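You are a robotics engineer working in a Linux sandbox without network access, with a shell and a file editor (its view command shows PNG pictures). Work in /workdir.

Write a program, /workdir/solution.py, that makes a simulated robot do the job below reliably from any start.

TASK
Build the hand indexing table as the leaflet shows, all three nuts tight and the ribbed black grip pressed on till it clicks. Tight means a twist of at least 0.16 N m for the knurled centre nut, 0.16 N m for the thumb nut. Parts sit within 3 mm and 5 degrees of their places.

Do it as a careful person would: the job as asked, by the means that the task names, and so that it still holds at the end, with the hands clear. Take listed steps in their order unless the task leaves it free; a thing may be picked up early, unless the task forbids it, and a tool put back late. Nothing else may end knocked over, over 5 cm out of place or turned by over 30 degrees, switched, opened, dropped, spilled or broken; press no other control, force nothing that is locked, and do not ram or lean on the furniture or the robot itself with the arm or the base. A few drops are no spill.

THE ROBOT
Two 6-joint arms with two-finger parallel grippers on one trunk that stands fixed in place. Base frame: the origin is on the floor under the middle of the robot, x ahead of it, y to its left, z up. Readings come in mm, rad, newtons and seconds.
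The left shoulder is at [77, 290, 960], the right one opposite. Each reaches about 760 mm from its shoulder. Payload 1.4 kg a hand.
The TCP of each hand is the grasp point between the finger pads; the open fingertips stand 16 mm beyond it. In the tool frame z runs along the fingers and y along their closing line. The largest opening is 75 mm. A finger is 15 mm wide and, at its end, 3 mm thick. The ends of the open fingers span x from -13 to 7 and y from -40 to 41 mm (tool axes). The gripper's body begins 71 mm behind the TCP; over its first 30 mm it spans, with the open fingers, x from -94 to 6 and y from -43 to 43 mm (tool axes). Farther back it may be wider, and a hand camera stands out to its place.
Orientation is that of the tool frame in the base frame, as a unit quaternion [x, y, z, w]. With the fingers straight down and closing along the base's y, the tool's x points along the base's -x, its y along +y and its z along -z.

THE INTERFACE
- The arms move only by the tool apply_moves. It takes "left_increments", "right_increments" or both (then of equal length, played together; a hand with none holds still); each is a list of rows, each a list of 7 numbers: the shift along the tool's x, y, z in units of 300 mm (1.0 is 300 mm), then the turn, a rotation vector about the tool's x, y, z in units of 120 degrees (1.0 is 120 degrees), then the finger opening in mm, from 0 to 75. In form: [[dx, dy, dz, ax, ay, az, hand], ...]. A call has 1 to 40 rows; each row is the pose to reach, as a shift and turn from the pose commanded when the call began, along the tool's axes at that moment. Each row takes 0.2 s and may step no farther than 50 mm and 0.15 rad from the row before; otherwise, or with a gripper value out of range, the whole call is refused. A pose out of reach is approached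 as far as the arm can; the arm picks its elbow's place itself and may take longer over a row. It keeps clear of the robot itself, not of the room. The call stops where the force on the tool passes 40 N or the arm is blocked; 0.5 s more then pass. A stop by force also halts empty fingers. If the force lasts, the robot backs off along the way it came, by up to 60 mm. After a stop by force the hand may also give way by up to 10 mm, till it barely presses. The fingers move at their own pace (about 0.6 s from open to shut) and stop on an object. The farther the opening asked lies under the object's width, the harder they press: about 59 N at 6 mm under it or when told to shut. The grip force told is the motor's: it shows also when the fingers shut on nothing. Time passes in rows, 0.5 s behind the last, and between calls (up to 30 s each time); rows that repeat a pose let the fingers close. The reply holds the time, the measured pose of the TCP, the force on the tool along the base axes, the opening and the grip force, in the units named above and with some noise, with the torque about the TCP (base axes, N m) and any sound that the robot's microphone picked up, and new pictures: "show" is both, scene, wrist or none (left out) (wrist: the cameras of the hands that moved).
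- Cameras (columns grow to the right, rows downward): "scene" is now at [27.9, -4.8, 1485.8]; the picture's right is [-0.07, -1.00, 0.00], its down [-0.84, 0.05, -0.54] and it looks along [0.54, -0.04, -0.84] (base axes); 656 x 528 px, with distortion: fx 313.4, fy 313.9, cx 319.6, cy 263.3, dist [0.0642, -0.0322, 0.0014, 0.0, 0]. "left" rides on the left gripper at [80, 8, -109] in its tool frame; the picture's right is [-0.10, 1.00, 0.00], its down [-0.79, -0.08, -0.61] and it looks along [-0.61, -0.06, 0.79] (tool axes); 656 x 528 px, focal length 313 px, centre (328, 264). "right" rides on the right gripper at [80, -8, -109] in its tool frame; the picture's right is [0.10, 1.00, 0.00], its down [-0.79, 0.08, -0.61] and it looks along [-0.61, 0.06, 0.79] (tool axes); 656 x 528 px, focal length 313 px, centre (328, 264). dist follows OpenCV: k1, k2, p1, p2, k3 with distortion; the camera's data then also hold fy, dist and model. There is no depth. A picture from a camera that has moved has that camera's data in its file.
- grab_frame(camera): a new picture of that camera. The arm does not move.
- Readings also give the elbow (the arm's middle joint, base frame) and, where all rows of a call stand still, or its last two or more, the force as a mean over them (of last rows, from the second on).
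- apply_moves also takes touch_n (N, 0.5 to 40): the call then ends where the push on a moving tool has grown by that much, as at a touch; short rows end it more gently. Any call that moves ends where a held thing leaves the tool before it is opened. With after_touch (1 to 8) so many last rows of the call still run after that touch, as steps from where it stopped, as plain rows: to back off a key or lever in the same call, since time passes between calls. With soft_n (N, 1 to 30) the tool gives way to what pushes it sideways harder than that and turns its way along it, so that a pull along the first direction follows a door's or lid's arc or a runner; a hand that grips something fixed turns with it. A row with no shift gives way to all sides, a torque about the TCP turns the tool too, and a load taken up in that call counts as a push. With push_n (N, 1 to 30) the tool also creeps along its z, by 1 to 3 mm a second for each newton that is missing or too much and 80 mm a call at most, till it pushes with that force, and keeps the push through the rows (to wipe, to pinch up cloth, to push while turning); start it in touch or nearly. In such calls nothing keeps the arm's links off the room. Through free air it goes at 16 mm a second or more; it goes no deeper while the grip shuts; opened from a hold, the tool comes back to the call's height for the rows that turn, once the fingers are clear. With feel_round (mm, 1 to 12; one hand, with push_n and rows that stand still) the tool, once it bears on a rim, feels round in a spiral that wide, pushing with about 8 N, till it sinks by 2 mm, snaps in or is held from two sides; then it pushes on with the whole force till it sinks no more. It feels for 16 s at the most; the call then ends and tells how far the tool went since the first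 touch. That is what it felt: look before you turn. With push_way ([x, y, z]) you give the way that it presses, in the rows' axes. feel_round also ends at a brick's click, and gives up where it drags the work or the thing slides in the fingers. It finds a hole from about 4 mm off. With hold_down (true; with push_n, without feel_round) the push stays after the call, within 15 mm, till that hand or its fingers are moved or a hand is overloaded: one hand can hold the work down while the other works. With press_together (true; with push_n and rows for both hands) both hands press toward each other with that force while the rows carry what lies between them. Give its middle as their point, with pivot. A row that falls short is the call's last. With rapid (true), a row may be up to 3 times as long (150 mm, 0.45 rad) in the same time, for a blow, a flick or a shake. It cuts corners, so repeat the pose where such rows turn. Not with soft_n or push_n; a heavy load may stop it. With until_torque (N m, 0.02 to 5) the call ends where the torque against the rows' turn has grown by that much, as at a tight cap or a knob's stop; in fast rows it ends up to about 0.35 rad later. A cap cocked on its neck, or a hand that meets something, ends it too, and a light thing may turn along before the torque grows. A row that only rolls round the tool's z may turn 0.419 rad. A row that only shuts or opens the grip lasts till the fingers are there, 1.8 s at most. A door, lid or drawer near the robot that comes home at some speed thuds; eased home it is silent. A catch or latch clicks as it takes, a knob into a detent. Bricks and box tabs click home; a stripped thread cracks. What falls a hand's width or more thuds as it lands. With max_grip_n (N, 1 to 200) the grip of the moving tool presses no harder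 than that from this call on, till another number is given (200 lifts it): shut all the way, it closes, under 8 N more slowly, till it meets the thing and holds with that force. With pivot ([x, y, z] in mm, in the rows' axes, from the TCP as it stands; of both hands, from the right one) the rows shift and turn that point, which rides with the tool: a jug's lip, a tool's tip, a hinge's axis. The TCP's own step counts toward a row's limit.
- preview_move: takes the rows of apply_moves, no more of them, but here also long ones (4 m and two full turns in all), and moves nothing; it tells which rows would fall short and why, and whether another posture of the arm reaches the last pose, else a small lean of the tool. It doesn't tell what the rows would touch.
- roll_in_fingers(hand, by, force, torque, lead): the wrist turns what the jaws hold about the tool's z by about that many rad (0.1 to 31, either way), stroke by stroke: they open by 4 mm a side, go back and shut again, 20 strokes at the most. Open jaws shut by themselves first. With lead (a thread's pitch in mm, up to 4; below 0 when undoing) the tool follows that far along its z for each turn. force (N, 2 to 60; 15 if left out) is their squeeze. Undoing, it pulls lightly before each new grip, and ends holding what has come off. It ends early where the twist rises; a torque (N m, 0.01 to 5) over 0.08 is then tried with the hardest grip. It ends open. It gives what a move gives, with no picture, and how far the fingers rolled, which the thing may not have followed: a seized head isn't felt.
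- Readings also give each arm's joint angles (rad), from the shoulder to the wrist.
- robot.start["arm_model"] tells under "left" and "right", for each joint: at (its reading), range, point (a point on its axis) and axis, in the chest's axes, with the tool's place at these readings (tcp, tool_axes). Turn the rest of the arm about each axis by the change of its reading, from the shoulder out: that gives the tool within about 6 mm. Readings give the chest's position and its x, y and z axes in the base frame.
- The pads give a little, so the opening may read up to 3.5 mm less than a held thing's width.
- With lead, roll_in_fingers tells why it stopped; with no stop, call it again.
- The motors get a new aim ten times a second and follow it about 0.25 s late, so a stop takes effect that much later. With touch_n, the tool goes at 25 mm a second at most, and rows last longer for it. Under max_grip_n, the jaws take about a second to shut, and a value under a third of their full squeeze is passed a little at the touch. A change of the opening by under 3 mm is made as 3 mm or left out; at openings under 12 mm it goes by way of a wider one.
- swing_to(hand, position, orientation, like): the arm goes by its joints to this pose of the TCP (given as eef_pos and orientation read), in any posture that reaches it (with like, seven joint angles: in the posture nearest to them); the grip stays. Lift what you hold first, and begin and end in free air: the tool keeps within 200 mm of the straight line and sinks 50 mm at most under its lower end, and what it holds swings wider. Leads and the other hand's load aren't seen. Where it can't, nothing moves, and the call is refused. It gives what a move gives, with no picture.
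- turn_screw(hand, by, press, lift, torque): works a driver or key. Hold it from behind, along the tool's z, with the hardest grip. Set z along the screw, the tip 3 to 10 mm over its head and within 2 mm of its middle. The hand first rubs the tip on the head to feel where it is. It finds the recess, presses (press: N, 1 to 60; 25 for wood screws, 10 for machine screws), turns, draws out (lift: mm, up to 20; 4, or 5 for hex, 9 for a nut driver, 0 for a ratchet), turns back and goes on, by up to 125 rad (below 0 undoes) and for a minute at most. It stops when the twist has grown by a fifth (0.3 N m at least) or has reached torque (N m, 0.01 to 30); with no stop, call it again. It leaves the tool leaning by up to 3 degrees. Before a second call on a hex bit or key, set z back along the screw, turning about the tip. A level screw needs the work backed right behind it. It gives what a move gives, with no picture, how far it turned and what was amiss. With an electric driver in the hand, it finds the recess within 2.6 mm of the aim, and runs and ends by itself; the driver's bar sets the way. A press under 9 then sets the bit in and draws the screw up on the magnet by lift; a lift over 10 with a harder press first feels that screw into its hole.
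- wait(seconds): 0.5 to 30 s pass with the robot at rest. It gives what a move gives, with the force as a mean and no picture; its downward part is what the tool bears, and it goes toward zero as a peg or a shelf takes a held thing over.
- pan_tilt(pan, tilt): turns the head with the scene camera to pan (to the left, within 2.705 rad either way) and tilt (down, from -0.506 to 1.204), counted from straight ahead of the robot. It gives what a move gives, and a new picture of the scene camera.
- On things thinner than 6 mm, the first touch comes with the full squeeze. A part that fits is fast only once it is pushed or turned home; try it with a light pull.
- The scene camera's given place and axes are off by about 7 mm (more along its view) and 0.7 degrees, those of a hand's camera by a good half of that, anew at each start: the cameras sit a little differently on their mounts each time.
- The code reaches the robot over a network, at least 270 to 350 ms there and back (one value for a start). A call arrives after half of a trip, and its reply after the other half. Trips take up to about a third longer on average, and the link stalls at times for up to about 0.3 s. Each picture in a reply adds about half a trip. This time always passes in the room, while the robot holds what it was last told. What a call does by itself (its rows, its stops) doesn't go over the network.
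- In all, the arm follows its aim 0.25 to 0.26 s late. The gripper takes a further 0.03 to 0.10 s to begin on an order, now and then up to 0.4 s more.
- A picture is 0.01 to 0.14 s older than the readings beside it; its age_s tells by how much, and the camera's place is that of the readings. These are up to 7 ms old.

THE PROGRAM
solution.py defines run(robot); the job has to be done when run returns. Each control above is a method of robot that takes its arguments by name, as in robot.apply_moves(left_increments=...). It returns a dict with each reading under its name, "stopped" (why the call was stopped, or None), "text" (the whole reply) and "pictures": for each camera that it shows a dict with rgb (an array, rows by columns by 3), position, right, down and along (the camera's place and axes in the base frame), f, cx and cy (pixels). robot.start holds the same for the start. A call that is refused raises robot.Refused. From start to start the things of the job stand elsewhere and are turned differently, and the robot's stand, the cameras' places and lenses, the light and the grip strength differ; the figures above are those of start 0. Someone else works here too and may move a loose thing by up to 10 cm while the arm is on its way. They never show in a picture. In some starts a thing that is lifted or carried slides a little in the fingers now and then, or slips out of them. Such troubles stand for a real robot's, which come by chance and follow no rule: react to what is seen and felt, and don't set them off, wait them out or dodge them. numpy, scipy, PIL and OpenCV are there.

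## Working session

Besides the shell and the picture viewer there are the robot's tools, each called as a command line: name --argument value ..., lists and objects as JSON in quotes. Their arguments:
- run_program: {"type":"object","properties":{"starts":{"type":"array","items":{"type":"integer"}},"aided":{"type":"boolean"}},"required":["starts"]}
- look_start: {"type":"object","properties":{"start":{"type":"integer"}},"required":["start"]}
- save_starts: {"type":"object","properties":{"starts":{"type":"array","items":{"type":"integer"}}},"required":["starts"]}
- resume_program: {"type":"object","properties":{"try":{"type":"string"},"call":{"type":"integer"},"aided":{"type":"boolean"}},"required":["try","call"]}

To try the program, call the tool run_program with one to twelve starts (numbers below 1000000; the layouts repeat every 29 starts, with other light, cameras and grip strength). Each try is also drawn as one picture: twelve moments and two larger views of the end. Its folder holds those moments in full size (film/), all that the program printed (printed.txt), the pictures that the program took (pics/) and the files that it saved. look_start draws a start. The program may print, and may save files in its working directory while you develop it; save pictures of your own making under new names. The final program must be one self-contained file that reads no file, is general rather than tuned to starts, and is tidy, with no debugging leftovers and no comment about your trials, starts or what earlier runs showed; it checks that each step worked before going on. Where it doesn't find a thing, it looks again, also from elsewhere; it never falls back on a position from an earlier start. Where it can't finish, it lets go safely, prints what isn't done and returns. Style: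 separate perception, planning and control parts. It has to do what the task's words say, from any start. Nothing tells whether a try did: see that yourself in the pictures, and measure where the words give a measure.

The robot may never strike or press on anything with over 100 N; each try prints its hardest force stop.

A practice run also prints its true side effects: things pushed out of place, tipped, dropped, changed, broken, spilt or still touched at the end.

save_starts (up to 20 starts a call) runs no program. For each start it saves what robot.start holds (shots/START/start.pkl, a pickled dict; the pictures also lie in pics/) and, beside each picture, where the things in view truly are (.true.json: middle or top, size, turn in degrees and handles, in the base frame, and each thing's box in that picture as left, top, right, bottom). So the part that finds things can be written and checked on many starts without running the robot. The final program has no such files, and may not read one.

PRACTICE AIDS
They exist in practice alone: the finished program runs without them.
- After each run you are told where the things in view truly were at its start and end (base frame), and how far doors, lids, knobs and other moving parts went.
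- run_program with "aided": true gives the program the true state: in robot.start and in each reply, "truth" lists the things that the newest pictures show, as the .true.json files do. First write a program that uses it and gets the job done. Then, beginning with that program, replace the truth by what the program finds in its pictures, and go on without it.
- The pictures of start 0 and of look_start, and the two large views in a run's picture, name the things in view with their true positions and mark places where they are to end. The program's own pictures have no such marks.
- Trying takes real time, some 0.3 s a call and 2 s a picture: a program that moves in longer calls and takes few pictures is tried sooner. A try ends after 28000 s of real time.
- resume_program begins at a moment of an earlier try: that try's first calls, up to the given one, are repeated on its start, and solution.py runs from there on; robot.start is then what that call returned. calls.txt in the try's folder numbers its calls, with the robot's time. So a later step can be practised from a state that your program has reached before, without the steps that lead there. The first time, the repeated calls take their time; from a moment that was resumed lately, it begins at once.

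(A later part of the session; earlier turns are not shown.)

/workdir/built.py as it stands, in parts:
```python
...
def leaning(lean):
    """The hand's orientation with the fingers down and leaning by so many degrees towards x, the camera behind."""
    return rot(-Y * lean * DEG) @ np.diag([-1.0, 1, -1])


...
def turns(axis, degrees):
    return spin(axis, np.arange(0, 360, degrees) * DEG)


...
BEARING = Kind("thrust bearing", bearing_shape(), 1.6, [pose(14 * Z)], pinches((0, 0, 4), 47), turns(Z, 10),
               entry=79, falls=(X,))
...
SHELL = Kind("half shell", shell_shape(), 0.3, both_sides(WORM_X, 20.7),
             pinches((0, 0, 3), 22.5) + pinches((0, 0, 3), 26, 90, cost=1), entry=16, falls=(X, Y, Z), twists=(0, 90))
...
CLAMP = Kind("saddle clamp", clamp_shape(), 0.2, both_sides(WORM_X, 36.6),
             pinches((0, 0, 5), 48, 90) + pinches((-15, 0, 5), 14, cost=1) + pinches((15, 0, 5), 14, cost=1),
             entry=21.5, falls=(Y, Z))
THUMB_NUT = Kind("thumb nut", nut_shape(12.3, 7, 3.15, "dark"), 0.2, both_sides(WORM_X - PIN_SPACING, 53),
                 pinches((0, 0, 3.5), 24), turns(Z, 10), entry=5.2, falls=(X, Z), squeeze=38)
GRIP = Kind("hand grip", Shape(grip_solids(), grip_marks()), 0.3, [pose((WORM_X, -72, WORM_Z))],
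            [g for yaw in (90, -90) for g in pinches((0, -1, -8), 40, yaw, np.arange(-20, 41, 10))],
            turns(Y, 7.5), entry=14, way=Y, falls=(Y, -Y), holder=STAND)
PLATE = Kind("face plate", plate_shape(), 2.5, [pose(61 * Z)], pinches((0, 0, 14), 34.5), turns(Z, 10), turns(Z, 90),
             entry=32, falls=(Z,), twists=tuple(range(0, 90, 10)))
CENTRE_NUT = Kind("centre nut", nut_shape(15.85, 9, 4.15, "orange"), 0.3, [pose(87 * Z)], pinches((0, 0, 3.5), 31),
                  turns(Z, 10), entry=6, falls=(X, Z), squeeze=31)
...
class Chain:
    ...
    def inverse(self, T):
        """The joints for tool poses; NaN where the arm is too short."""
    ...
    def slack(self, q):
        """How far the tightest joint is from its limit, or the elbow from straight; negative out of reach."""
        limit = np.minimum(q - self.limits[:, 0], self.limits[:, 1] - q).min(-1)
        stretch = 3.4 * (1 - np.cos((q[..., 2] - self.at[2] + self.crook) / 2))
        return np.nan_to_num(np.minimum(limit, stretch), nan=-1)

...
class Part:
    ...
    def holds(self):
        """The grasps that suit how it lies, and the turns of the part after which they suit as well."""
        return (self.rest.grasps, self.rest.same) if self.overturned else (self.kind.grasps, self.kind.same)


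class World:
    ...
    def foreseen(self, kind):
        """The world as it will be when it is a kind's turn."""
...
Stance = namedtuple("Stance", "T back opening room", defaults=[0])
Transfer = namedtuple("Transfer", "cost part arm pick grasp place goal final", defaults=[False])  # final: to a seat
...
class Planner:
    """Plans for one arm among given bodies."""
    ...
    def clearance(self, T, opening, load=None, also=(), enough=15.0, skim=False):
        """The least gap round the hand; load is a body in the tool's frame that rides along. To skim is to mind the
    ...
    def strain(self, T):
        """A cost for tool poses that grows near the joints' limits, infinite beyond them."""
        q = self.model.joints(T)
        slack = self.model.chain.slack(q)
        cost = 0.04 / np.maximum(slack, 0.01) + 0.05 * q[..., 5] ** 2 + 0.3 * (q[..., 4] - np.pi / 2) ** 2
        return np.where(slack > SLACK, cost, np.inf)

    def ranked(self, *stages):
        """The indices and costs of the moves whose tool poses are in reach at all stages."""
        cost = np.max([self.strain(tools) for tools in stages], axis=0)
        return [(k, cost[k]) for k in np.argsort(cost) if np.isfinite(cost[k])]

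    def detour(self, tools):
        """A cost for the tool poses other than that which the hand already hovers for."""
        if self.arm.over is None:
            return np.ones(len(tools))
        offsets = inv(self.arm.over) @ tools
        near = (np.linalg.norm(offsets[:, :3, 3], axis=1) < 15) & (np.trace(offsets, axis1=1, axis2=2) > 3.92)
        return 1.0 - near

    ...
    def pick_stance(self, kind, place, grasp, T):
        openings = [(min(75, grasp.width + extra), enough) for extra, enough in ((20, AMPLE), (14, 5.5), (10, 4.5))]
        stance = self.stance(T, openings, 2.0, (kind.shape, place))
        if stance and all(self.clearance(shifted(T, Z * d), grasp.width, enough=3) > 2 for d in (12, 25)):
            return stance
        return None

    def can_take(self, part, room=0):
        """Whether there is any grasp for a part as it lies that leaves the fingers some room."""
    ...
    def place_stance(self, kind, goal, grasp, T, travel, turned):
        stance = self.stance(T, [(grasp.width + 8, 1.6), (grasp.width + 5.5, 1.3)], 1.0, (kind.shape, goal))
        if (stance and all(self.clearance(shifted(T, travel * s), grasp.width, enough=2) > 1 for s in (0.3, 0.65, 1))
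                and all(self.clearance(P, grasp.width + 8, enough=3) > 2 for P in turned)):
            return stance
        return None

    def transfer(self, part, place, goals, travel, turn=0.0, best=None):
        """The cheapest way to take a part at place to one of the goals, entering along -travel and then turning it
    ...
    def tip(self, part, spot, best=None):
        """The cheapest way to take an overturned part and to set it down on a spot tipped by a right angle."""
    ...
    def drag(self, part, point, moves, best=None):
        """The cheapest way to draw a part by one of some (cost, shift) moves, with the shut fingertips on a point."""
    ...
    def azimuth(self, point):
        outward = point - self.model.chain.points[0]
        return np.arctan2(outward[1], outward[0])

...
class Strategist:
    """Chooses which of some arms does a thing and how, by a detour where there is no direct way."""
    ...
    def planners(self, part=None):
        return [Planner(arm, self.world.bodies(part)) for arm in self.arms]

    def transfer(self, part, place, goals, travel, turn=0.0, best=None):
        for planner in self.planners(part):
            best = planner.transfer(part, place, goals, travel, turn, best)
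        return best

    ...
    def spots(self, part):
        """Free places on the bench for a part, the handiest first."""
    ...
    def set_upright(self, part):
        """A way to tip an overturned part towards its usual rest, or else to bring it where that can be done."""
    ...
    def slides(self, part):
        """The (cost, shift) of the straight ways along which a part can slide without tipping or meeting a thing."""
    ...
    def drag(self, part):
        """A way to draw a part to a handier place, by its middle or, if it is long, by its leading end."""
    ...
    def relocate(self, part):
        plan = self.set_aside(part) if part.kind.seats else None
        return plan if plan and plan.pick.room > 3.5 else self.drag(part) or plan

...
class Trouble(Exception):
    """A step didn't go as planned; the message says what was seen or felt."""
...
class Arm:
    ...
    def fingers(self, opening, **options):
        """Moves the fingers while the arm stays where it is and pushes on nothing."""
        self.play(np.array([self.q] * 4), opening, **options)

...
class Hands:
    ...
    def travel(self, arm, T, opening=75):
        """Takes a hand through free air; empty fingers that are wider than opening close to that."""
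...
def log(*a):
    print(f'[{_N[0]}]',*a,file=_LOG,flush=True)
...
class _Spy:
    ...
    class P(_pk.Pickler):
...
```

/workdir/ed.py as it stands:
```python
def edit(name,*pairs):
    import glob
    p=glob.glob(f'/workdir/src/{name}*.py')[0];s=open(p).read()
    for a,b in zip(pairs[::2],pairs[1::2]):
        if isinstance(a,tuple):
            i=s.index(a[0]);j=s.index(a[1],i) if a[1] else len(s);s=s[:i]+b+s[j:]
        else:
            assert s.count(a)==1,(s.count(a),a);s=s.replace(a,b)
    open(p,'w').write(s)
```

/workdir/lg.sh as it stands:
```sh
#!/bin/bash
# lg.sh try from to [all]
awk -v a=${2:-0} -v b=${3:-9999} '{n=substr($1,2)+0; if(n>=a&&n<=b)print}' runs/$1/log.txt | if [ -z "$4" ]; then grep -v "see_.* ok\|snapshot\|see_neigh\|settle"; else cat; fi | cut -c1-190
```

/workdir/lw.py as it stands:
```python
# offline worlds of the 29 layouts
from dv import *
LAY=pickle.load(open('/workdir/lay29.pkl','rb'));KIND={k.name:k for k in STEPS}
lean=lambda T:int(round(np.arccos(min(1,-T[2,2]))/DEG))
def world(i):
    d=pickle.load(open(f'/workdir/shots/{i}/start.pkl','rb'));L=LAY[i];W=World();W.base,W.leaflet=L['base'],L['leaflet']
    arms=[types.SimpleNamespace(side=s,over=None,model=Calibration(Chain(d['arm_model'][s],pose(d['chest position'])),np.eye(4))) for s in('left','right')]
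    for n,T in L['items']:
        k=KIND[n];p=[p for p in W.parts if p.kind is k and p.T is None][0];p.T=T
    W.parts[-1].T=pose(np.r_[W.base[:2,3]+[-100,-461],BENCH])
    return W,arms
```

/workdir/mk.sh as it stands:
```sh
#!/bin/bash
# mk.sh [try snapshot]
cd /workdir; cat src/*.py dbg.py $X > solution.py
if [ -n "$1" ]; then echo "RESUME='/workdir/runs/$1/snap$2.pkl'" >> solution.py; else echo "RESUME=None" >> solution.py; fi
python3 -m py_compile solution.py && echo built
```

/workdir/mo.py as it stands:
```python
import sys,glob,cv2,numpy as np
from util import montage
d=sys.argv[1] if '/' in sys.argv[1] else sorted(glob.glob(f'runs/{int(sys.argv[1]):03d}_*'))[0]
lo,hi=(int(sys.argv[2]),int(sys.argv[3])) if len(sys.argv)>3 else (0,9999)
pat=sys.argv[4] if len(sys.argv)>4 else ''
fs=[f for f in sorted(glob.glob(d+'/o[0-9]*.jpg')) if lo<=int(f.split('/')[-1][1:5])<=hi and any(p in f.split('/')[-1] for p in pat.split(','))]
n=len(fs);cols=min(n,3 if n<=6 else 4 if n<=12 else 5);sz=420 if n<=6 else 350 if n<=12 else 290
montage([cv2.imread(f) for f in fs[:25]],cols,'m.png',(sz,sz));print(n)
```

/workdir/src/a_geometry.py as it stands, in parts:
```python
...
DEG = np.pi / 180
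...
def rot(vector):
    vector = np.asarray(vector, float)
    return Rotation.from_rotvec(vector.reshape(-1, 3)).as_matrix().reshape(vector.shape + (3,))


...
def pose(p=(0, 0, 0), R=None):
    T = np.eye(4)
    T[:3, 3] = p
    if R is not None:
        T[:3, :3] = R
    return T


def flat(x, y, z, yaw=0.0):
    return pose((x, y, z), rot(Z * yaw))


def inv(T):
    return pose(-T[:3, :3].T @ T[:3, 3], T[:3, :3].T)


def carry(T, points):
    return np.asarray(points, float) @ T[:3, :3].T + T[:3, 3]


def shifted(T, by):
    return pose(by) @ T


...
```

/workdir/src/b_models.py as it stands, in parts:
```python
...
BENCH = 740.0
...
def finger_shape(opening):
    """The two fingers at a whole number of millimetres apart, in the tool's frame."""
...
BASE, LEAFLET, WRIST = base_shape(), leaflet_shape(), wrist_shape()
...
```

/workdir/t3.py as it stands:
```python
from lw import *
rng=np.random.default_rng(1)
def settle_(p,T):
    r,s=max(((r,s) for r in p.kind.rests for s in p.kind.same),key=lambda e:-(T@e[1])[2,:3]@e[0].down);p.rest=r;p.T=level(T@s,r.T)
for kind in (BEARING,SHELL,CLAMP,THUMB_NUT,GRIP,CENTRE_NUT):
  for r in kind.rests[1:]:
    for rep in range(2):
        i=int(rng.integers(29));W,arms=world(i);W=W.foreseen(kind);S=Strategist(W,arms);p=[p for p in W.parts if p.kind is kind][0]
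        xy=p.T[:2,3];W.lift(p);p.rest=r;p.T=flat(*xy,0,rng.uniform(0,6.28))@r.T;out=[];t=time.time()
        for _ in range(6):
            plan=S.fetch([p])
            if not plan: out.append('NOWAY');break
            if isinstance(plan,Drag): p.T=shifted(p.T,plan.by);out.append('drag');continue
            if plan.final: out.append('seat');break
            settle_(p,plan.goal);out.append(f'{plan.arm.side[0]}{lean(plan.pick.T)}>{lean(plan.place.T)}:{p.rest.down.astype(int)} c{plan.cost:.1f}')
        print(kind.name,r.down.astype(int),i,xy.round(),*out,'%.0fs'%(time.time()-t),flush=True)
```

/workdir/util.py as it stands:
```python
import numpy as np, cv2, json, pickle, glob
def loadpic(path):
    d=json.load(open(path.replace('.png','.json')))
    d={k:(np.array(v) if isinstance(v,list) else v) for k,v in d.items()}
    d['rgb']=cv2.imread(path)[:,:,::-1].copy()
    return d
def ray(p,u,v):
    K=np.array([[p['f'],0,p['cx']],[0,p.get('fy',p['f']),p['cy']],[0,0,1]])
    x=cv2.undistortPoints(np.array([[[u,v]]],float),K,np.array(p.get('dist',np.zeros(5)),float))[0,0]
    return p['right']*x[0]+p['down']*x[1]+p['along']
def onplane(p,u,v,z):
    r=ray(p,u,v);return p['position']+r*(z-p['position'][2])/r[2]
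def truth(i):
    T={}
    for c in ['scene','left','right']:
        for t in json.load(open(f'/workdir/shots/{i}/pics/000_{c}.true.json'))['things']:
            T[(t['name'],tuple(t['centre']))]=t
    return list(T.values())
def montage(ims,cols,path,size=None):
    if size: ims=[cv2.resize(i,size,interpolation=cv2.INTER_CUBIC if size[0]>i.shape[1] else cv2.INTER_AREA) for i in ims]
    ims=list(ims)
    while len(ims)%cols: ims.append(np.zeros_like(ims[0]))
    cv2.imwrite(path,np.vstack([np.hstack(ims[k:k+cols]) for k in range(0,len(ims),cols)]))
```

View /workdir/runs/031_start78/film.png

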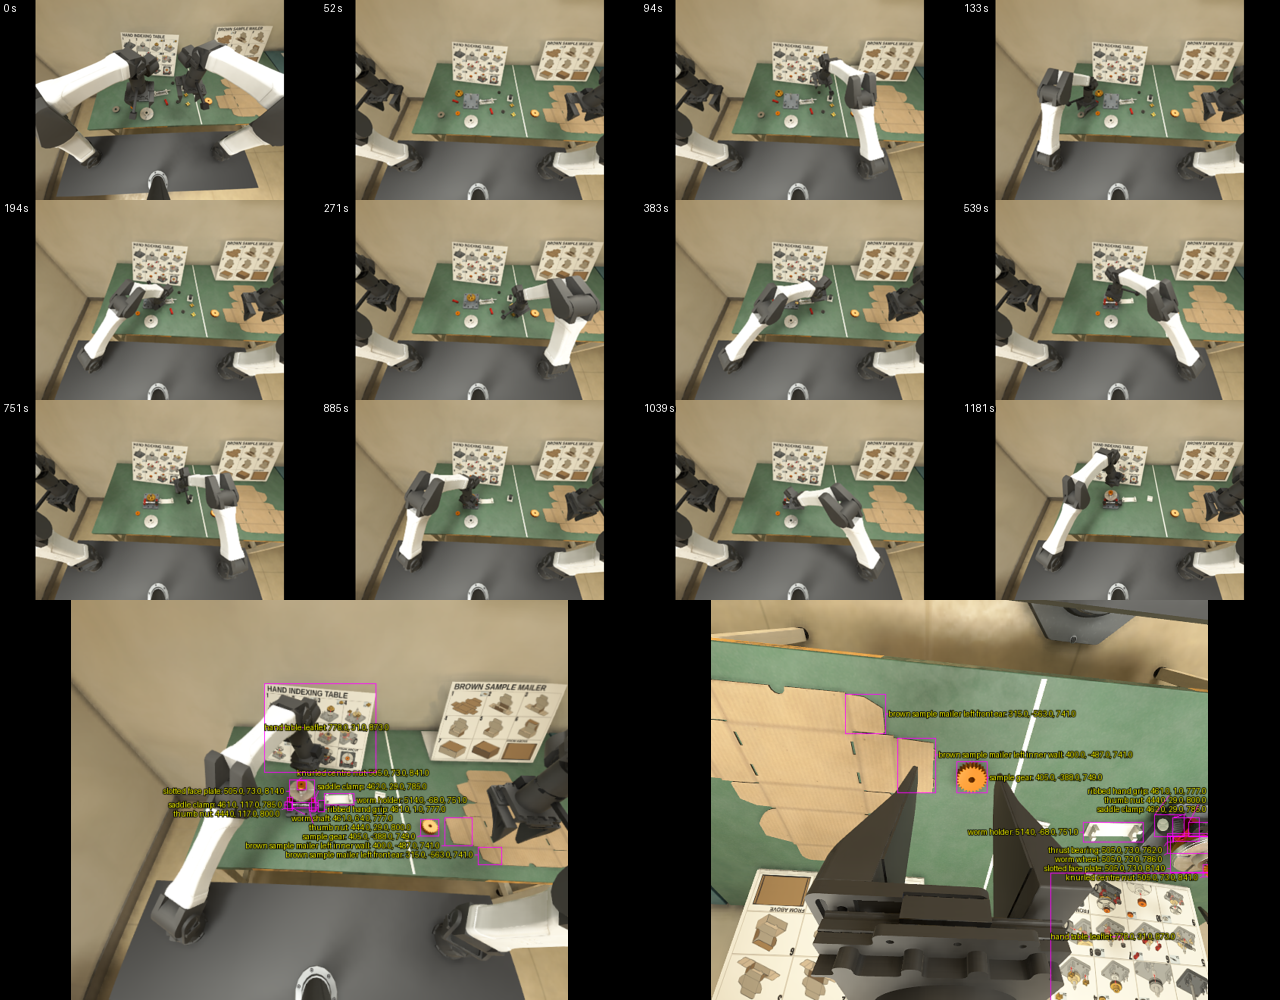

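```bash
cd /workdir; cat runs/031_start78/printed.txt | head -40; tail -5 runs/031_start78/calls.txt | cut -c1-400; grep -n "stopped" runs/031_start62/calls.txt | cut -c1-300
```

```text
numpy/linalg/_linalg.py:2431: RuntimeWarning: invalid value encountered in det
  r = _umath_linalg.det(a, signature=signature)
Traceback (most recent call last):
  File "solution.py", line 2292, in run
    job.build()
    ~~~~~~~~~^^
  File "solution.py", line 2278, in build
    self.persist(kind.name, lambda: self.advance(kind))
    ~~~~~~~~~~~~^^^^^^^^^^^^^^^^^^^^^^^^^^^^^^^^^^^^^^^
  File "solution.py", line 2264, in persist
    if not action():
           ~~~~~~^^
  File "solution.py", line 2278, in <lambda>
    self.persist(kind.name, lambda: self.advance(kind))
                                    ~~~~~~~~~~~~^^^^^^
  File "solution.py", line 2253, in advance
    self.move(lambda: strategist.fetch([part for part in parts if part.loose]))
    ~~~~~~~~~^^^^^^^^^^^^^^^^^^^^^^^^^^^^^^^^^^^^^^^^^^^^^^^^^^^^^^^^^^^^^^^^^^
  File "solution.py", line 2211, in move
    self.install(plan)
    ~~~~~~~~~~~~^^^^^^
  File "solution.py", line 2186, in install
    self.check_seat(arm, part, kind.entry if kind.squeeze else 0)
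    ~~~~~~~~~~~~~~~^^^^^^^^^^^^^^^^^^^^^^^^^^^^^^^^^^^^^^^^^^^^^^
  File "solution.py", line 2158, in check_seat
    eye = self.hands.look(arm) if yaw is None else self.hands.look_at(seat[:3, 3], yaw)
          ~~~~~~~~~~~~~~~^^^^^
  File "solution.py", line 1751, in look
    eye.see_base()
    ~~~~~~~~~~~~^^
  File "solution.py", line 1062, in see_base
    expected = self.expect(base)
  File "solution.py", line 1057, in expect
    return self.model.expect(lambda x: inv(self.model.camera(self.q, x)) @ T, noise)
           ~~~~~~~~~~~~~~~~~^^^^^^^^^^^^^^^^^^^^^^^^^^^^^^^^^^^^^^^^^^^^^^^^^^^^^^^^
  File "solution.py", line 857, in expect
    H[:, k] = to_twist(inv(T) @ seen(self.x + step * np.eye(30)[k])) / step
              ~~~~~~~~^^^^^^^^^^^^^^^^^^^^^^^^^^^^^^^^^^^^^^^^^^^^^^
  File "solution.py", line 63, in to_twist
    return np.r_[T[:3, 3], rotvec(T[:3, :3])]
445 1175.1 s apply_moves
446 1176.3 s apply_moves
447 1178.0 s apply_moves
448 1180.2 s apply_moves
449 1180.5 s grab_frame
```

```bash
cd /workdir; export OMP_NUM_THREADS=1 OPENBLAS_NUM_THREADS=1
python3 - <<'E'
from ed import edit
edit('e','''    def inverse(self, T):
        """The joints for tool poses; NaN where the arm is too short."""''','''    def inverse(self, T, reached=False):
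        """The joints for tool poses; NaN where the arm is too short, unless it is known to have reached them."""''',
'''np.where(np.abs(cosine)[..., None] < 1, middle''','''np.where(reached | (np.abs(cosine)[..., None] < 1), middle''')
edit('h','''reply[f"{self.side}_eef_pos"], turn))''','''reply[f"{self.side}_eef_pos"], turn), reached=True)''',
'''inv(self.model.nominal_mount))
        return view''','''inv(self.model.nominal_mount), reached=True)
        return view''')
edit('i','''            path = path[np.isfinite(path).all(1)]''','''            path = path[arm.chain.slack(path) > min(0.01, arm.chain.slack(arm.q) - 0.005)]''')
E
cat > t4.py <<'E'
from lw import *
W,arms=world(3);W=W.foreseen(PLATE)
for kind in (BEARING,SHELL,CLAMP,THUMB_NUT,GRIP,CENTRE_NUT):
  for r in kind.rests[1:]:
    p=Part(kind);p.rest=r;P=Planner(arms[0],[])
    for grasp,tipped in r.tippings:
        out='';out2=''
        for yaw in range(0,360,15):
            T=flat(380,100,0,yaw*DEG)@r.T;tools=T@r.same@grasp.T
            rk=P.ranked(tools,shifted(tools,25*Z));st=[P.pick_stance(kind,T,grasp,tools[k]) for k,_ in rk]
            out+='.' if not rk else 'x' if not any(st) else str(int(max(s.room for s in st if s)))
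            G=flat(380,100,0,yaw*DEG)@tipped;t=(G@grasp.T)[None]
            out2+='.' if not P.ranked(t,shifted(t,30*Z)) else 'o' if P.place_stance(kind,G,grasp,t[0],30*Z,()) else 'x'
        T=r.T@grasp.T;T2=tipped@grasp.T
        hz=lambda T:[round(carry(T,s.corners)[:,2].min()-BENCH,1) for s in (finger_shape(30),WRIST)]
        print(kind.name,r.down.astype(int),'w%.0f'%grasp.width,out,out2,lean(T),lean(T2),hz(T),hz(T2))
E
python3 t4.py
```

```text
thrust bearing [1 0 0] w48 ..x6666......xx666...... ooooo...........oooooooo 38 46 [np.float64(14.8), np.float64(21.2)] [np.float64(4.5), np.float64(12.8)]
thrust bearing [1 0 0] w48 ....6666666666666....... ..xoooo.......oooox..... 46 38 [np.float64(14.5), np.float64(22.8)] [np.float64(4.8), np.float64(11.2)]
half shell [1 0 0] w22 ..x6666......xx666...... ooooo...........oooooooo 38 46 [np.float64(4.0), np.float64(10.5)] [np.float64(3.4), np.float64(11.7)]
half shell [1 0 0] w22 ....6666666666666....... ..xoooo.......oooox..... 46 38 [np.float64(3.7), np.float64(12.0)] [np.float64(3.7), np.float64(10.1)]
half shell [0 1 0] w26 6......xx666........x666 ooooo...........oooooooo 38 46 [np.float64(2.9), np.float64(9.3)] [np.float64(3.3), np.float64(11.6)]
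half shell [0 1 0] w26 66666666666...........66 ..xoooo.......oooox..... 46 38 [np.float64(2.6), np.float64(10.9)] [np.float64(3.6), np.float64(10.0)]
half shell [0 0 1] w22 ..46666.......46666..... ooooo...........oooooooo 38 46 [np.float64(2.9), np.float64(9.3)] [np.float64(4.4), np.float64(12.7)]
half shell [0 0 1] w22 666666666666666666666666 ..xoooo.......xooo...... 46 38 [np.float64(2.6), np.float64(10.9)] [np.float64(4.7), np.float64(11.1)]
saddle clamp [0 1 0] w48 6......xx666........x666 ooooo...........oooooooo 38 46 [np.float64(2.9), np.float64(9.3)] [np.float64(3.3), np.float64(11.6)]
saddle clamp [0 1 0] w48 66666666666...........66 ..xoooo.......xooo...... 46 38 [np.float64(2.6), np.float64(10.9)] [np.float64(3.6), np.float64(10.0)]
saddle clamp [0 0 1] w48 6.......x6666.......x666 ooooo...........oooooooo 38 46 [np.float64(2.9), np.float64(9.3)] [np.float64(3.3), np.float64(11.6)]
saddle clamp [0 0 1] w48 666666666666666666666666 ..xoooo.......xooo...... 46 38 [np.float64(2.6), np.float64(10.9)] [np.float64(3.6), np.float64(10.0)]
thumb nut [1 0 0] w25 ..x6666......xx666...... ooooo...........oooooooo 38 46 [np.float64(3.3), np.float64(9.7)] [np.float64(2.8), np.float64(11.1)]
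thumb nut [1 0 0] w25 ....6666666666666....... ..xoooo.......oooox..... 46 38 [np.float64(3.0), np.float64(11.3)] [np.float64(3.1), np.float64(9.5)]
thumb nut [0 0 1] w25 666666666666666666666666 ooooo...........oooooooo 38 46 [np.float64(2.9), np.float64(9.3)] [np.float64(3.7), np.float64(12.0)]
thumb nut [0 0 1] w25 666666666666666666666666 ..xoooo.......xooo...... 46 38 [np.float64(2.6), np.float64(10.9)] [np.float64(4.0), np.float64(10.4)]
hand grip [0 1 0] w40 666666666666666666666666 ooooo...........oooooooo 38 46 [np.float64(2.9), np.float64(9.3)] [np.float64(11.3), np.float64(19.6)]
hand grip [0 1 0] w40 666666666666666666666666 ..xoooo.......oooo...... 46 38 [np.float64(2.6), np.float64(10.9)] [np.float64(11.6), np.float64(18.0)]
hand grip [ 0 -1  0] w40 666666666666666666666666 ooooo...........oooooooo 38 46 [np.float64(2.9), np.float64(9.3)] [np.float64(11.1), np.float64(19.4)]
hand grip [ 0 -1  0] w40 666666666666666666666666 ..xoooo.......oooo...... 46 38 [np.float64(2.6), np.float64(10.9)] [np.float64(11.5), np.float64(17.9)]
centre nut [1 0 0] w32 ..x6666......xx666...... ooooo...........oooooooo 38 46 [np.float64(6.8), np.float64(13.3)] [np.float64(3.0), np.float64(11.3)]
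centre nut [1 0 0] w32 ....6666666666666....... ..xoooo.......oooox..... 46 38 [np.float64(6.5), np.float64(14.8)] [np.float64(3.3), np.float64(9.7)]
centre nut [0 0 1] w32 666666666666666666666666 ooooo...........oooooooo 38 46 [np.float64(2.9), np.float64(9.3)] [np.float64(7.2), np.float64(15.5)]
centre nut [0 0 1] w32 666666666666666666666666 ..xoooo.......xooo...... 46 38 [np.float64(2.6), np.float64(10.9)] [np.float64(7.5), np.float64(13.9)]
```

```bash
cd /workdir; export OMP_NUM_THREADS=1 OPENBLAS_NUM_THREADS=1
python3 - <<'E'
from ed import edit
edit('g',('    def tip(self, part, spot','    def drag(self, part, point'),'''    def tip(self, part, place, spot, best=None):
        """The cheapest way to take an overturned part at place and to set it down on a spot, tipped by a right angle."""
        for grasp, tipped in part.rest.tippings:
            tools, goals = place @ part.rest.same @ grasp.T, pose(spot * [1, 1, 0]) @ turns(Z, 10) @ tipped
            detours, own = self.detour(tools), part.mishaps[self.arm.side] + part.mishaps[grasp]
            picks = sorted((cost + detours[k], k) for k, cost in self.ranked(tools, shifted(tools, 25 * Z)))
            picks = ((cost, self.pick_stance(part.kind, place, grasp, tools[k])) for cost, k in picks)
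            ends = ((cost, self.place_stance(part.kind, goals[n], grasp, goals[n] @ grasp.T, 30 * Z, ()), goals[n])
                    for n, cost in self.ranked(goals @ grasp.T, shifted(goals @ grasp.T, 30 * Z)))
            pick = next((pick for pick in picks if pick[1] and pick[1].room > 3), None)
            end = pick and next((end for end in ends if end[1]), None)
            if end and (not best or own + pick[0] + end[0] < best.cost):
                best = Transfer(own + pick[0] + end[0], part, self.arm, pick[1], grasp, *end[1:])
        return best

''',
('    def set_aside(self, part):','    def slides(self'),'''    def to_upright(self, part, place):
        """A way to tip an overturned part at a place towards its usual rest."""
        best = None
        for spot in islice(self.spots(part), 3):
            for planner in self.planners(part) if best is None else ():
                best = planner.tip(part, place, spot, best)
        return best

    def set_aside(self, part):
        """A way to bring a part to a place from which it can be set upright, or be fitted when its turn comes."""
        if not any(planner.can_take(part) for planner in self.planners(part)):
            return None
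        onward = self.to_upright if part.overturned else Strategist(self.world.foreseen(part.kind), self.arms).to_seat
        rest = part.rest if part.overturned else part.kind.rests[0]
        for spot in islice(self.spots(part), 4):
            stops = [flat(*spot[:2], 0, yaw) @ rest.T for yaw in np.arange(0, rest.yaws[1] + 0.1, 0.52)]
            suits = np.array([bool(onward(part, stop)) for stop in stops])
            surely = suits & np.roll(suits, 1) & np.roll(suits, -1)
            for chosen in (surely, suits & ~surely):
                goals = [stop @ part.holds()[1] for stop in compress(stops, chosen)]
                plan = goals and self.transfer(part, part.T, np.vstack(goals), 30 * Z)
                if plan:
                    return plan
        return None

''',
'''            detours = (self.set_upright(part) if part.overturned else self.relocate(part) for part in parts)
''','''            detours = ((part.overturned and self.to_upright(part, part.T)) or self.relocate(part) for part in parts
                       if not part.overturned or part.rest.tippings)
''')
edit('a','from itertools import islice','from itertools import compress, islice')
E
python3 t3.py
```

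```text
thrust bearing [1 0 0] 13 [265. 181.] l0>0:[1 0 0] c1.4 l46>38:[ 0  0 -1] c1.4 seat 4s
thrust bearing [1 0 0] 14 [283. 230.] l38>46:[ 0  0 -1] c1.2 seat 1s
half shell [1 0 0] 23 [470. 110.] l46>38:[ 0  0 -1] c1.4 seat 0s
half shell [1 0 0] 27 [406.  34.] l46>38:[ 0  0 -1] c1.2 seat 1s
half shell [0 1 0] 7 [ 292. -230.] l35>35:[0 1 0] c4.1 r46>38:[ 0  0 -1] c1.6 seat 3s
half shell [0 1 0] 24 [ 511. -191.] r38>46:[ 0  0 -1] c1.6 seat 0s
half shell [0 0 1] 2 [593.  33.] l30>30:[0 0 1] c2.9 r46>38:[1 0 0] c1.5 r46>38:[ 0  0 -1] c1.7 seat 3s
half shell [0 0 1] 0 [614. 158.] l46>38:[1 0 0] c1.7 r5>5:[1 0 0] c1.7 r46>38:[ 0  0 -1] c1.4 seat 1s
saddle clamp [0 1 0] 23 [446.   9.] r30>30:[0 1 0] c3.0 l38>46:[ 0  0 -1] c1.5 seat 3s
saddle clamp [0 1 0] 9 [285. -87.] r0>0:[0 1 0] c1.2 l46>38:[ 0  0 -1] c1.6 seat 2s
saddle clamp [0 0 1] 3 [351. 245.] l46>38:[0 1 0] c1.6 r46>38:[ 0  0 -1] c1.4 seat 0s
saddle clamp [0 0 1] 13 [287.  21.] r0>0:[0 0 1] c1.1 r46>38:[0 1 0] c1.4 r0>0:[0 1 0] c1.1 l46>38:[ 0  0 -1] c1.5 seat 3s
thumb nut [1 0 0] 26 [419. 100.] NOWAY 0s
thumb nut [1 0 0] 5 [ 277. -192.] r46>38:[ 0  0 -1] c1.6 seat 3s
thumb nut [0 0 1] 1 [ 312. -367.] r38>46:[1 0 0] c1.3 r0>0:[1 0 0] c1.1 l46>38:[ 0  0 -1] c1.5 seat 4s
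thumb nut [0 0 1] 8 [ 365. -299.] r38>46:[1 0 0] c1.2 r0>0:[1 0 0] c1.2 l46>38:[ 0  0 -1] c1.5 seat 4s
hand grip [0 1 0] 21 [ 592. -182.] r46>38:[ 0  0 -1] c1.3 seat 1s
hand grip [0 1 0] 27 [ 424. -312.] r38>46:[ 0  0 -1] c1.4 seat 1s
hand grip [ 0 -1  0] 26 [382. -32.] r38>46:[ 0  0 -1] c1.3 seat 1s
hand grip [ 0 -1  0] 8 [ 407. -218.] r38>46:[ 0  0 -1] c1.3 seat 1s
centre nut [1 0 0] 12 [579. 286.] l15>15:[1 0 0] c1.7 r46>38:[ 0  0 -1] c1.5 seat 4s
centre nut [1 0 0] 14 [451. 130.] l30>30:[1 0 0] c2.7 r46>38:[ 0  0 -1] c1.5 seat 4s
centre nut [0 0 1] 13 [571.  73.] r46>38:[1 0 0] c1.4 r38>46:[ 0  0 -1] c1.3 seat 3s
centre nut [0 0 1] 22 [494. 232.] l46>38:[1 0 0] c1.3 r5>5:[1 0 0] c1.3 l46>38:[ 0  0 -1] c1.4 seat 4s
```

```bash
cd /workdir; cat > x_drop.py <<'E'

# dev: drops each kind once, tilted, over a free spot
_present=Hands.present;_dropped=Counter();_rng=np.random.default_rng(5)
DROPS=globals().get('DROPS',{'thrust bearing':1,'half shell':1,'saddle clamp':1,'thumb nut':1,'hand grip':1,'centre nut':1})
def _p(self,arm,stance,goal):
    part=arm.load.part
    if _dropped[part.kind.name]<DROPS.get(part.kind.name,0):
        _dropped[part.kind.name]+=1
        pl=self.planner(arm);now=np.arccos(min(1,-arm.T[2,2]))/DEG
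        for spot in self.strategist.spots(part):
            opts=[pose(spot+Z*h,rot(Z*pl.azimuth(spot))@leaning(l)@rot(Z*r*DEG)) for h in (85,110) for l in (85,75,-25) for r in (0,90,-90,45,180)]
            opts=[T for T in opts if np.isfinite(pl.strain(T)) and pl.clearance(T,75,(part.kind.shape,arm.load.T))>8]
            opts=[T for T in opts if (T@arm.load.T)[2,2]<0.3]
            if opts:
                T=opts[_rng.integers(len(opts))];self.travel(arm,T);log('DROP',part.kind.name,(T@arm.load.T)[:3,2:].T.round(2))
                arm.fingers(75);arm.fingers(75);arm.fingers(0);arm.exit=Stance(shifted(arm.T,20*Z),Z,50)
                raise Trouble('dropped on purpose')
    return _present(self,arm,stance,goal)
Hands.present=_p
E
X=x_drop.py ./mk.sh
```

```text
built
```

run_program --starts '[62,78]'

```text
start 62: the program ran to its end; ended at 94 s after 31 calls; force stops 0; side effects: none; picture: runs/032_start62/film.png
truly, at the start (base frame, mm): thrust bearing middle [640.0, 121.0, 748.0], turned 72.0 degrees; worm wheel middle [331.0, 130.0, 755.0], turned 137.0 degrees; slotted face plate middle [478.0, 300.0, 753.0], turned -57.0 degrees; worm shaft middle [634.0, -93.0, 760.0], turned 27.0 degrees; half shell middle [657.0, -269.0, 748.0], turned 8.0 degrees; saddle clamp middle [455.0, 15.0, 748.0], turned 71.0 degrees; half shell middle [472.0, -59.0, 748.0], turned -17.0 degrees; saddle clamp middle [587.0, 223.0, 748.0], turned 77.0 degrees; thumb nut middle [546.0, -144.0, 747.0], turned 108.0 degrees; thumb nut middle [545.0, -231.0, 747.0], turned -158.0 degrees; knurled centre nut middle [346.0, 286.0, 747.0], turned -35.0 degrees; ribbed hand grip middle [442.0, -193.0, 764.0], turned -73.0 degrees; brown sample mailer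 left front ear middle [365.0, -513.0, 741.0], turned to -0.0 degrees (shut 90.0, open 0.0); brown sample mailer front wall middle [364.0, -633.0, 741.0], turned to 0.0 degrees (shut 90.0, open 0.0); brown sample mailer left outer wall middle [450.0, -504.0, 741.0], turned to -0.0 degrees (shut 90.0, open 0.0); brown sample mailer left wall top middle [450.0, -470.0, 741.0], turned to 0.0 degrees (shut 90.0, open 0.0)
truly, at the end (base frame, mm): thrust bearing middle [640.0, 121.0, 748.0], turned 72.0 degrees; worm wheel middle [331.0, 130.0, 755.0], turned 137.0 degrees; slotted face plate middle [478.0, 300.0, 753.0], turned -57.0 degrees; worm shaft middle [634.0, -93.0, 760.0], turned 27.0 degrees; half shell middle [657.0, -269.0, 748.0], turned 8.0 degrees; saddle clamp middle [455.0, 15.0, 748.0], turned 71.0 degrees; half shell middle [472.0, -59.0, 748.0], turned -17.0 degrees; saddle clamp middle [587.0, 223.0, 748.0], turned 77.0 degrees; thumb nut middle [546.0, -144.0, 747.0], turned 108.0 degrees; thumb nut middle [545.0, -231.0, 747.0], turned -158.0 degrees; knurled centre nut middle [346.0, 286.0, 747.0], turned -35.0 degrees; ribbed hand grip middle [442.0, -193.0, 764.0], turned -73.0 degrees; brown sample mailer left front ear middle [365.0, -513.0, 741.0], turned to -0.0 degrees (shut 90.0, open 0.0); brown sample mailer left inner wall middle [450.0, -437.0, 741.0], turned to 0.0 degrees (shut 90.0, open 0.0); brown sample mailer left wall top middle [450.0, -470.0, 741.0], turned to 0.0 degrees (shut 90.0, open 0.0); brown sample mailer left outer wall middle [450.0, -504.0, 741.0], turned to -0.0 degrees (shut 90.0, open 0.0)
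truly, parts that move: brown sample mailer left front ear turns from 90 (shut) to 0 (open) degrees: -0 at the start, -0 to -0 on the way, -0 at the end; brown sample mailer front wall turns from 90 (shut) to 0 (open) degrees: 0 at the start, 0 to 0 on the way, 0 at the end; brown sample mailer left outer wall turns from 90 (shut) to 0 (open) degrees: -0 at the start, -0 to -0 on the way, -0 at the end; brown sample mailer left wall top turns from 90 (shut) to 0 (open) degrees: 0 at the start, 0 to 0 on the way, 0 at the end; brown sample mailer left inner wall turns from 90 (shut) to 0 (open) degrees: 0 at the start, 0 to 0 on the way, 0 at the end
the right camera doesn't make out the base
Not fitted: thrust bearing, worm wheel, half shell, half shell, worm shaft, saddle clamp, saddle clamp, thumb nut, thumb nut, hand grip, face plate, centre nut

start 78: the program ran to its end; ended at 1740 s after 672 calls; force stops 0; side effects: wt thumb1 on the floor; picture: runs/032_start78/film.png
truly, at the start (base frame, mm): thrust bearing middle [365.0, 280.0, 748.0], turned -2.0 degrees; worm wheel middle [563.0, 178.0, 755.0], turned 18.0 degrees; slotted face plate middle [325.0, 62.0, 753.0], turned -98.0 degrees; worm shaft middle [496.0, -55.0, 760.0], turned 12.0 degrees; half shell middle [465.0, -235.0, 748.0], turned -153.0 degrees; saddle clamp middle [485.0, 196.0, 748.0], turned 160.0 degrees; half shell middle [388.0, -236.0, 748.0], turned -148.0 degrees; saddle clamp middle [409.0, -81.0, 748.0], turned 107.0 degrees; thumb nut middle [584.0, -149.0, 747.0], turned -110.0 degrees; thumb nut middle [410.0, -167.0, 747.0], turned 81.0 degrees; knurled centre nut middle [382.0, 163.0, 747.0], turned 65.0 degrees; ribbed hand grip middle [531.0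, -231.0, 764.0], turned -103.0 degrees; worm holder middle [495.0, -45.0, 751.0], turned -81.0 degrees; sample gear middle [405.0, -388.0, 749.0], turned -90.0 degrees; knob holder middle [530.0, -232.0, 744.0], turned -103.0 degrees; brown sample mailer left inner wall middle [400.0, -487.0, 741.0], turned to 0.0 degrees (shut 90.0, open 0.0)
truly, at the end (base frame, mm): thrust bearing middle [505.0, 73.0, 762.0], turned -76.0 degrees; worm wheel middle [505.0, 73.0, 786.0], turned 2.0 degrees; slotted face plate middle [325.0, 62.0, 753.0], turned -98.0 degrees; worm shaft middle [461.0, 64.0, 777.0], turned 0.0 degrees; half shell middle [462.0, 29.0, 769.0], turned -89.0 degrees; saddle clamp middle [462.0, 29.0, 785.0], turned -90.0 degrees; saddle clamp middle [461.0, 117.0, 785.0], turned 90.0 degrees; thumb nut middle [444.0, 29.0, 800.0], turned 21.0 degrees; knurled centre nut middle [382.0, 163.0, 747.0], turned 65.0 degrees; ribbed hand grip middle [531.0, -231.0, 764.0], turned -103.0 degrees; sample gear middle [405.0, -388.0, 749.0], turned -90.0 degrees; brown sample mailer left front ear middle [315.0, -563.0, 741.0], turned to -0.0 degrees (shut 90.0, open 0.0); brown sample mailer left inner wall middle [400.0, -487.0, 741.0], turned to 0.0 degrees (shut 90.0, open 0.0); brown sample mailer left wall top middle [400.0, -520.0, 741.0], turned to 0.0 degrees (shut 90.0, open 0.0); brown sample mailer left outer wall middle [400.0, -554.0, 741.0], turned to -0.0 degrees (shut 90.0, open 0.0); brown sample mailer front wall middle [314.0, -683.0, 741.0], turned to 0.0 degrees (shut 90.0, open 0.0)
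truly, parts that move: brown sample mailer left inner wall turns from 90 (shut) to 0 (open) degrees: 0 at the start, 0 to 0 on the way, 0 at the end; brown sample mailer left front ear turns from 90 (shut) to 0 (open) degrees: -0 at the start, -0 to -0 on the way, -0 at the end; brown sample mailer left wall top turns from 90 (shut) to 0 (open) degrees: 0 at the start, 0 to 0 on the way, 0 at the end; brown sample mailer left outer wall turns from 90 (shut) to 0 (open) degrees: -0 at the start, -0 to -0 on the way, -0 at the end; brown sample mailer left back ear turns from 90 (shut) to 0 (open) degrees: 0 at the start, 0 to 0 on the way, 0 at the end; brown sample mailer front wall turns from 90 (shut) to 0 (open) degrees: 0 at the start, 0 to 0 on the way, 0 at the end; brown sample mailer left lid wing turns from 90 (shut) to 0 (open) degrees: 0 at the start, 0 to 0 on the way, 0 at the end
thrust bearing: the left arm stopped: stopped in row 22 (left hand): the held thing left the tool; the commanded pose is now the measured one
half shell: dropped on purpose
saddle clamp: dropped on purpose
thumb nut: dropped on purpose
thumb nut: it isn't where it was
thumb nut: it isn't to be found
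thumb nut: it isn't to be found
thumb nut: it isn't where it was
thumb nut: it isn't where it was
thumb nut: it isn't where it was
thumb nut: it isn't where it was
thumb nut: it isn't where it was
thumb nut: it isn't where it was
thumb nut: given up
Not fitted: thumb nut, hand grip, face plate, centre nut
```

```bash
cd /workdir; ./lg.sh 032_start62 0 99 all; python3 mo.py runs/032_start62 0 40 base,hand; ./lg.sh 032_start78 30 400 | grep -v "travel\|feed\|gripped\|seat "
```

```text
[4]   travel left 1 off 2.8
[5] see_base left base ok sup [0.1] n 1834 d [-7.63 -8.73 -2.27 -1.16  2.47 -2.74] cam moved [16.02  8.44  0.59] 0.7s
[6]   travel left 1 off 0.5
[7] see_base left base ok sup [0.46] n 1747 d [ 2.33 -2.18  0.95  0.39  0.02  0.05] cam moved [-2.41  3.64 -1.31] 0.6s
[8]   travel left 1 off 0.9
[9] see_base left base ok sup [0.46] n 1859 d [-0.22  1.26 -0.29 -0.2   0.04  0.15] cam moved [ 0.01 -1.72  0.08] 0.4s
[10]   travel left 1 off 1.8
[11] see_base left base ok sup [0.47] n 1781 d [-0.38 -0.7  -0.17  0.01  0.01 -0.09] cam moved [0.3  0.53 0.12] 0.4s
[12]   travel left 1 off 1.3
[13] see_base left base ok sup [0.42] n 1931 d [ 1.37 -0.78  1.22 -0.23  0.05 -0.2 ] cam moved [-1.79 -0.24 -0.97] 0.4s
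[14]   travel left 1 off 1.7
[15]   travel right 1 off 2.1
[16] see_base right base NO sup [0.04] n 1818 d [  2.33 -12.74  -2.59  -1.48   0.8   -2.3 ] cam moved [0. 0. 0.] 0.6s
[17]   travel right 1 off 9.6
[18] see_base right base NO sup [0.05] n 1813 d [ 4.46 -6.41 -8.4  -0.68  0.32 -2.13] cam moved [0. 0. 0.] 0.6s
[19]   travel right 1 off 1.1
[20] see_base right base NO sup [0.05] n 1823 d [ -3.49  -6.88 -12.09  -1.43   3.46  -1.34] cam moved [0. 0. 0.] 0.6s
[21]   travel right 1 off 2.9
[22] see_base right base NO sup [0.04] n 1707 d [ 8.27 -5.84 -4.8  -1.77 -1.74 -3.15] cam moved [0. 0. 0.] 0.6s
[23]   travel right 1 off 2.5
[24] see_base right base NO sup [0.06] n 1848 d [-1.34  2.83 -4.78 -0.54  2.58 -0.8 ] cam moved [0. 0. 0.] 0.6s
[25]   travel right 1 off 2.3
[26] see_base right base NO sup [0.06] n 1790 d [ 0.09 -5.11  2.83 -1.02 -1.42 -1.85] cam moved [0. 0. 0.] 0.5s
[27]   travel right 1 off 0.8
[28] see_base right base NO sup [0.05] n 1759 d [ 2.25 -4.78  2.81 -2.25 -0.24 -1.08] cam moved [0. 0. 0.] 0.6s
[29]   travel right 1 off 5.4
[30] see_base right base NO sup [0.04] n 1841 d [ 2.29  5.79  5.93  0.59 -0.14  0.6 ] cam moved [0. 0. 0.] 0.6s
[31]   travel right 1 off 0.8
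13
[46] == thrust bearing left final lean 20 t 130.2
[53] apply_moves {'stopped': 'stopped in row 22 (left hand): the held thing left the tool; the commanded pose is now the measured one'}
[53] TROUBLE the left arm stopped: stopped in row 22 (left hand): the held thing left the tool; the commanded pose is now the measured one
[59] see_part right thrust bearing NO sup [0.05] n 346 d [-7.23 -6.75 -0.19  0.01 -0.01  0.61] cam moved [0. 0. 0.] 0.2s
[63] see_part right thrust bearing NO sup [0.11 0.12 0.08] n 328 d [-10.25  -2.76  -0.37  -0.2    0.01  -2.97] cam moved [0. 0. 0.] 0.8s
[65]    rests [([0, 0, -1], 0.33, 0.6, 369)]
[67]    rests [([0, 0, -1], 0.47, 0.7, 356)]
[67] == thrust bearing right DRAG lean 35 t 190.2
[69] see_base right base NO sup [0.77] n 95 d [-0.23  0.69 -0.23  0.21  0.03 -0.01] cam moved [0. 0. 0.] 0.1s
[69]    rests [([0, 0, -1], 0.45, 0.68, 327)]
[71]    touch [ 0.9  1.2 -1.6] by [-62.  -2.   0.]
[77]    rests [([0, 0, -1], 0.58, 0.76, 357)]
[77]    dragged [-54.5   0.1   0. ] turned 5
[79]    rests [([0, 0, -1], 0.45, 0.66, 368)]
[79] == thrust bearing right final lean 35 t 223.4
[81]    rests [([0, 0, -1], 0.38, 0.6, 366)]
[105] == worm wheel left final lean 15 t 278.3
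[129] == half shell right final lean 15 t 334.0
[137] DROP half shell [[ -0.53  -0.81   0.25]
 [381.09 -16.5  844.9 ]]
[140] TROUBLE dropped on purpose
[145]    rests [([0, 0, -1], 0.42, 0.53, 277), ([0, 0, 1], 0.29, 0.37, 265)]
[148]    rests [([0, 0, -1], 0.49, 0.64, 270), ([1, 0, 0], 0.3, 0.4, 264), ([0, 1, 0], 0.18, 0.31, 269), ([0, 0, 1], 0.36, 0.47, 269)]
[148] == half shell left final lean 20 t 380.8
[150]    rests [([0, 0, -1], 0.47, 0.63, 213), ([1, 0, 0], 0.23, 0.35, 274), ([0, 1, 0], 0.18, 0.31, 258), ([0, 0, 1], 0.31, 0.44, 205)]
[175] == half shell right final lean 15 t 441.8
[203] == worm shaft left final lean 30 t 505.2
[222] == saddle clamp left final lean 5 t 549.7
[230] DROP saddle clamp [[ -0.59   0.77   0.26]
 [381.02 -47.4  844.28]]
[233] TROUBLE dropped on purpose
[239]    rests [([0, 0, -1], 0.27, 0.82, 90), ([0, 1, 0], 0.32, 0.58, 204), ([0, 0, 1], 0.24, 0.42, 191)]
[242] == saddle clamp left final lean 15 t 607.0
[244] see_base left base NO sup [0.65] n 49 d [-0.17  0.83 -0.11  0.07  0.01  0.1 ] cam moved [0. 0. 0.] 0.1s
[268]    rests [([0, 0, -1], 0.19, 0.39, 216), ([0, 1, 0], 0.48, 0.65, 210), ([0, 0, 1], 0.26, 0.37, 236)]
[268] == saddle clamp left STAGE lean 46 t 662.0
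[270]    rests [([0, 1, 0], 0.3, 0.66, 209)]
[281]    rests [([0, 0, -1], 0.5, 0.73, 207), ([0, 1, 0], 0.22, 0.54, 235), ([0, 0, 1], 0.45, 0.65, 236)]
[283]    rests [([0, 0, -1], 0.63, 0.8, 209), ([0, 1, 0], 0.31, 0.39, 236), ([0, 0, 1], 0.45, 0.61, 236)]
[283] == saddle clamp left final lean 5 t 703.0
[285]    rests [([0, 0, -1], 0.62, 0.76, 210), ([0, 1, 0], 0.33, 0.41, 236), ([0, 0, 1], 0.46, 0.59, 236)]
[305] == thumb nut right final lean 15 t 759.0
[312] DROP thumb nut [[  -0.8    -0.54    0.25]
[314] apply_moves {'heard': 'thud'}
[315] apply_moves {'heard': 'thud'}
[315] TROUBLE dropped on purpose
[320] see_part right thumb nut NO sup [0.01] n 138 d [ 1.27  0.78 -0.07 -0.    0.01  0.38] cam moved [0. 0. 0.] 0.2s
[326] see_part left thumb nut NO sup [0.02] n 138 d [ 0.74  0.23  0.05 -0.    0.    0.29] cam moved [0. 0. 0.] 0.2s
[328] see_part left thumb nut NO sup [0.05] n 47 d [ 9.66 -0.95  0.15 -0.    0.01  0.47] cam moved [0. 0. 0.] 0.1s
[330] see_part left thumb nut NO sup [0.16 0.16 0.34 0.1 ] n 112 d [0.05 6.05 1.35 0.2  0.54 0.  ] cam moved [0. 0. 0.] 0.4s
[332] see_part left thumb nut NO sup [0.02] n 140 d [ 0.69  2.93 -0.13  0.   -0.02 -3.66] cam moved [0. 0. 0.] 0.1s
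[334] see_part left thumb nut NO sup [0.02] n 136 d [ 6.4   3.01 -0.11 -0.01  0.    3.97] cam moved [0. 0. 0.] 0.2s
[336] see_base left base NO sup [0.82] n 86 d [-0.05 -0.12 -0.21 -0.06 -0.   -0.03] cam moved [0. 0. 0.] 0.2s
[336] see_part left thumb nut NO sup [0.02] n 136 d [ 5.57 -2.93 -0.05  0.01 -0.03  1.6 ] cam moved [0. 0. 0.] 0.3s
[339] see_part right thumb nut NO sup [0.01] n 138 d [ 8.75 -2.33  0.22 -0.01  0.01  0.33] cam moved [0. 0. 0.] 0.2s
[341] see_part right thumb nut NO sup [0.05] n 138 d [11.09  0.87  0.15 -0.   -0.    0.96] cam moved [0. 0. 0.] 0.2s
[343]    rests [([1, 0, 0], 0.15, 0.36, 136)]
[345] == thumb nut right final lean 20 t 852.9
[358]    first stroke 25 7
[361]    pull 0.31977087016286987
[366]    stroke left 27 0.04000000000000001
[374]    turn 0.03 lag [ 0.2 -0.1  0.2 -0.2  0.1 -0.2] w 23.8 34.5
[377]    turn 0.04 lag [ 0.  -0.3  0.3 -0.2  0.  -0.4] w 23.5 33.7
[380]    turn 0.04 lag [-0.  -0.3  0.   0.2 -0.2 -0.6] w 23.8 34.1
[383]    turn 0.03 lag [ 0.  -0.5  0.1  0.2 -0.2 -0.4] w 23.4 32.7
[386]    turn 0.01 lag [ 0.  -0.5  0.6 -0.4 -0.  -0.4] w 23.8 34.2
[389]    turn 0.0 lag [-0.  -0.5  0.3 -0.1 -0.  -0.7] w 23.4 33.8
[392]    turn 0.03 lag [-0.  -0.4  0.1  0.2 -0.1 -0.8] w 23.8 34.7
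[395]    turn 0.03 lag [ 0.1 -0.2 -0.1  0.3  0.2 -0.6] w 23.4 33.9
[398]    turn -0.01 lag [ 0.1 -0.6  0.4 -0.2 -0.1 -0.5] w 23.8 34.6
```

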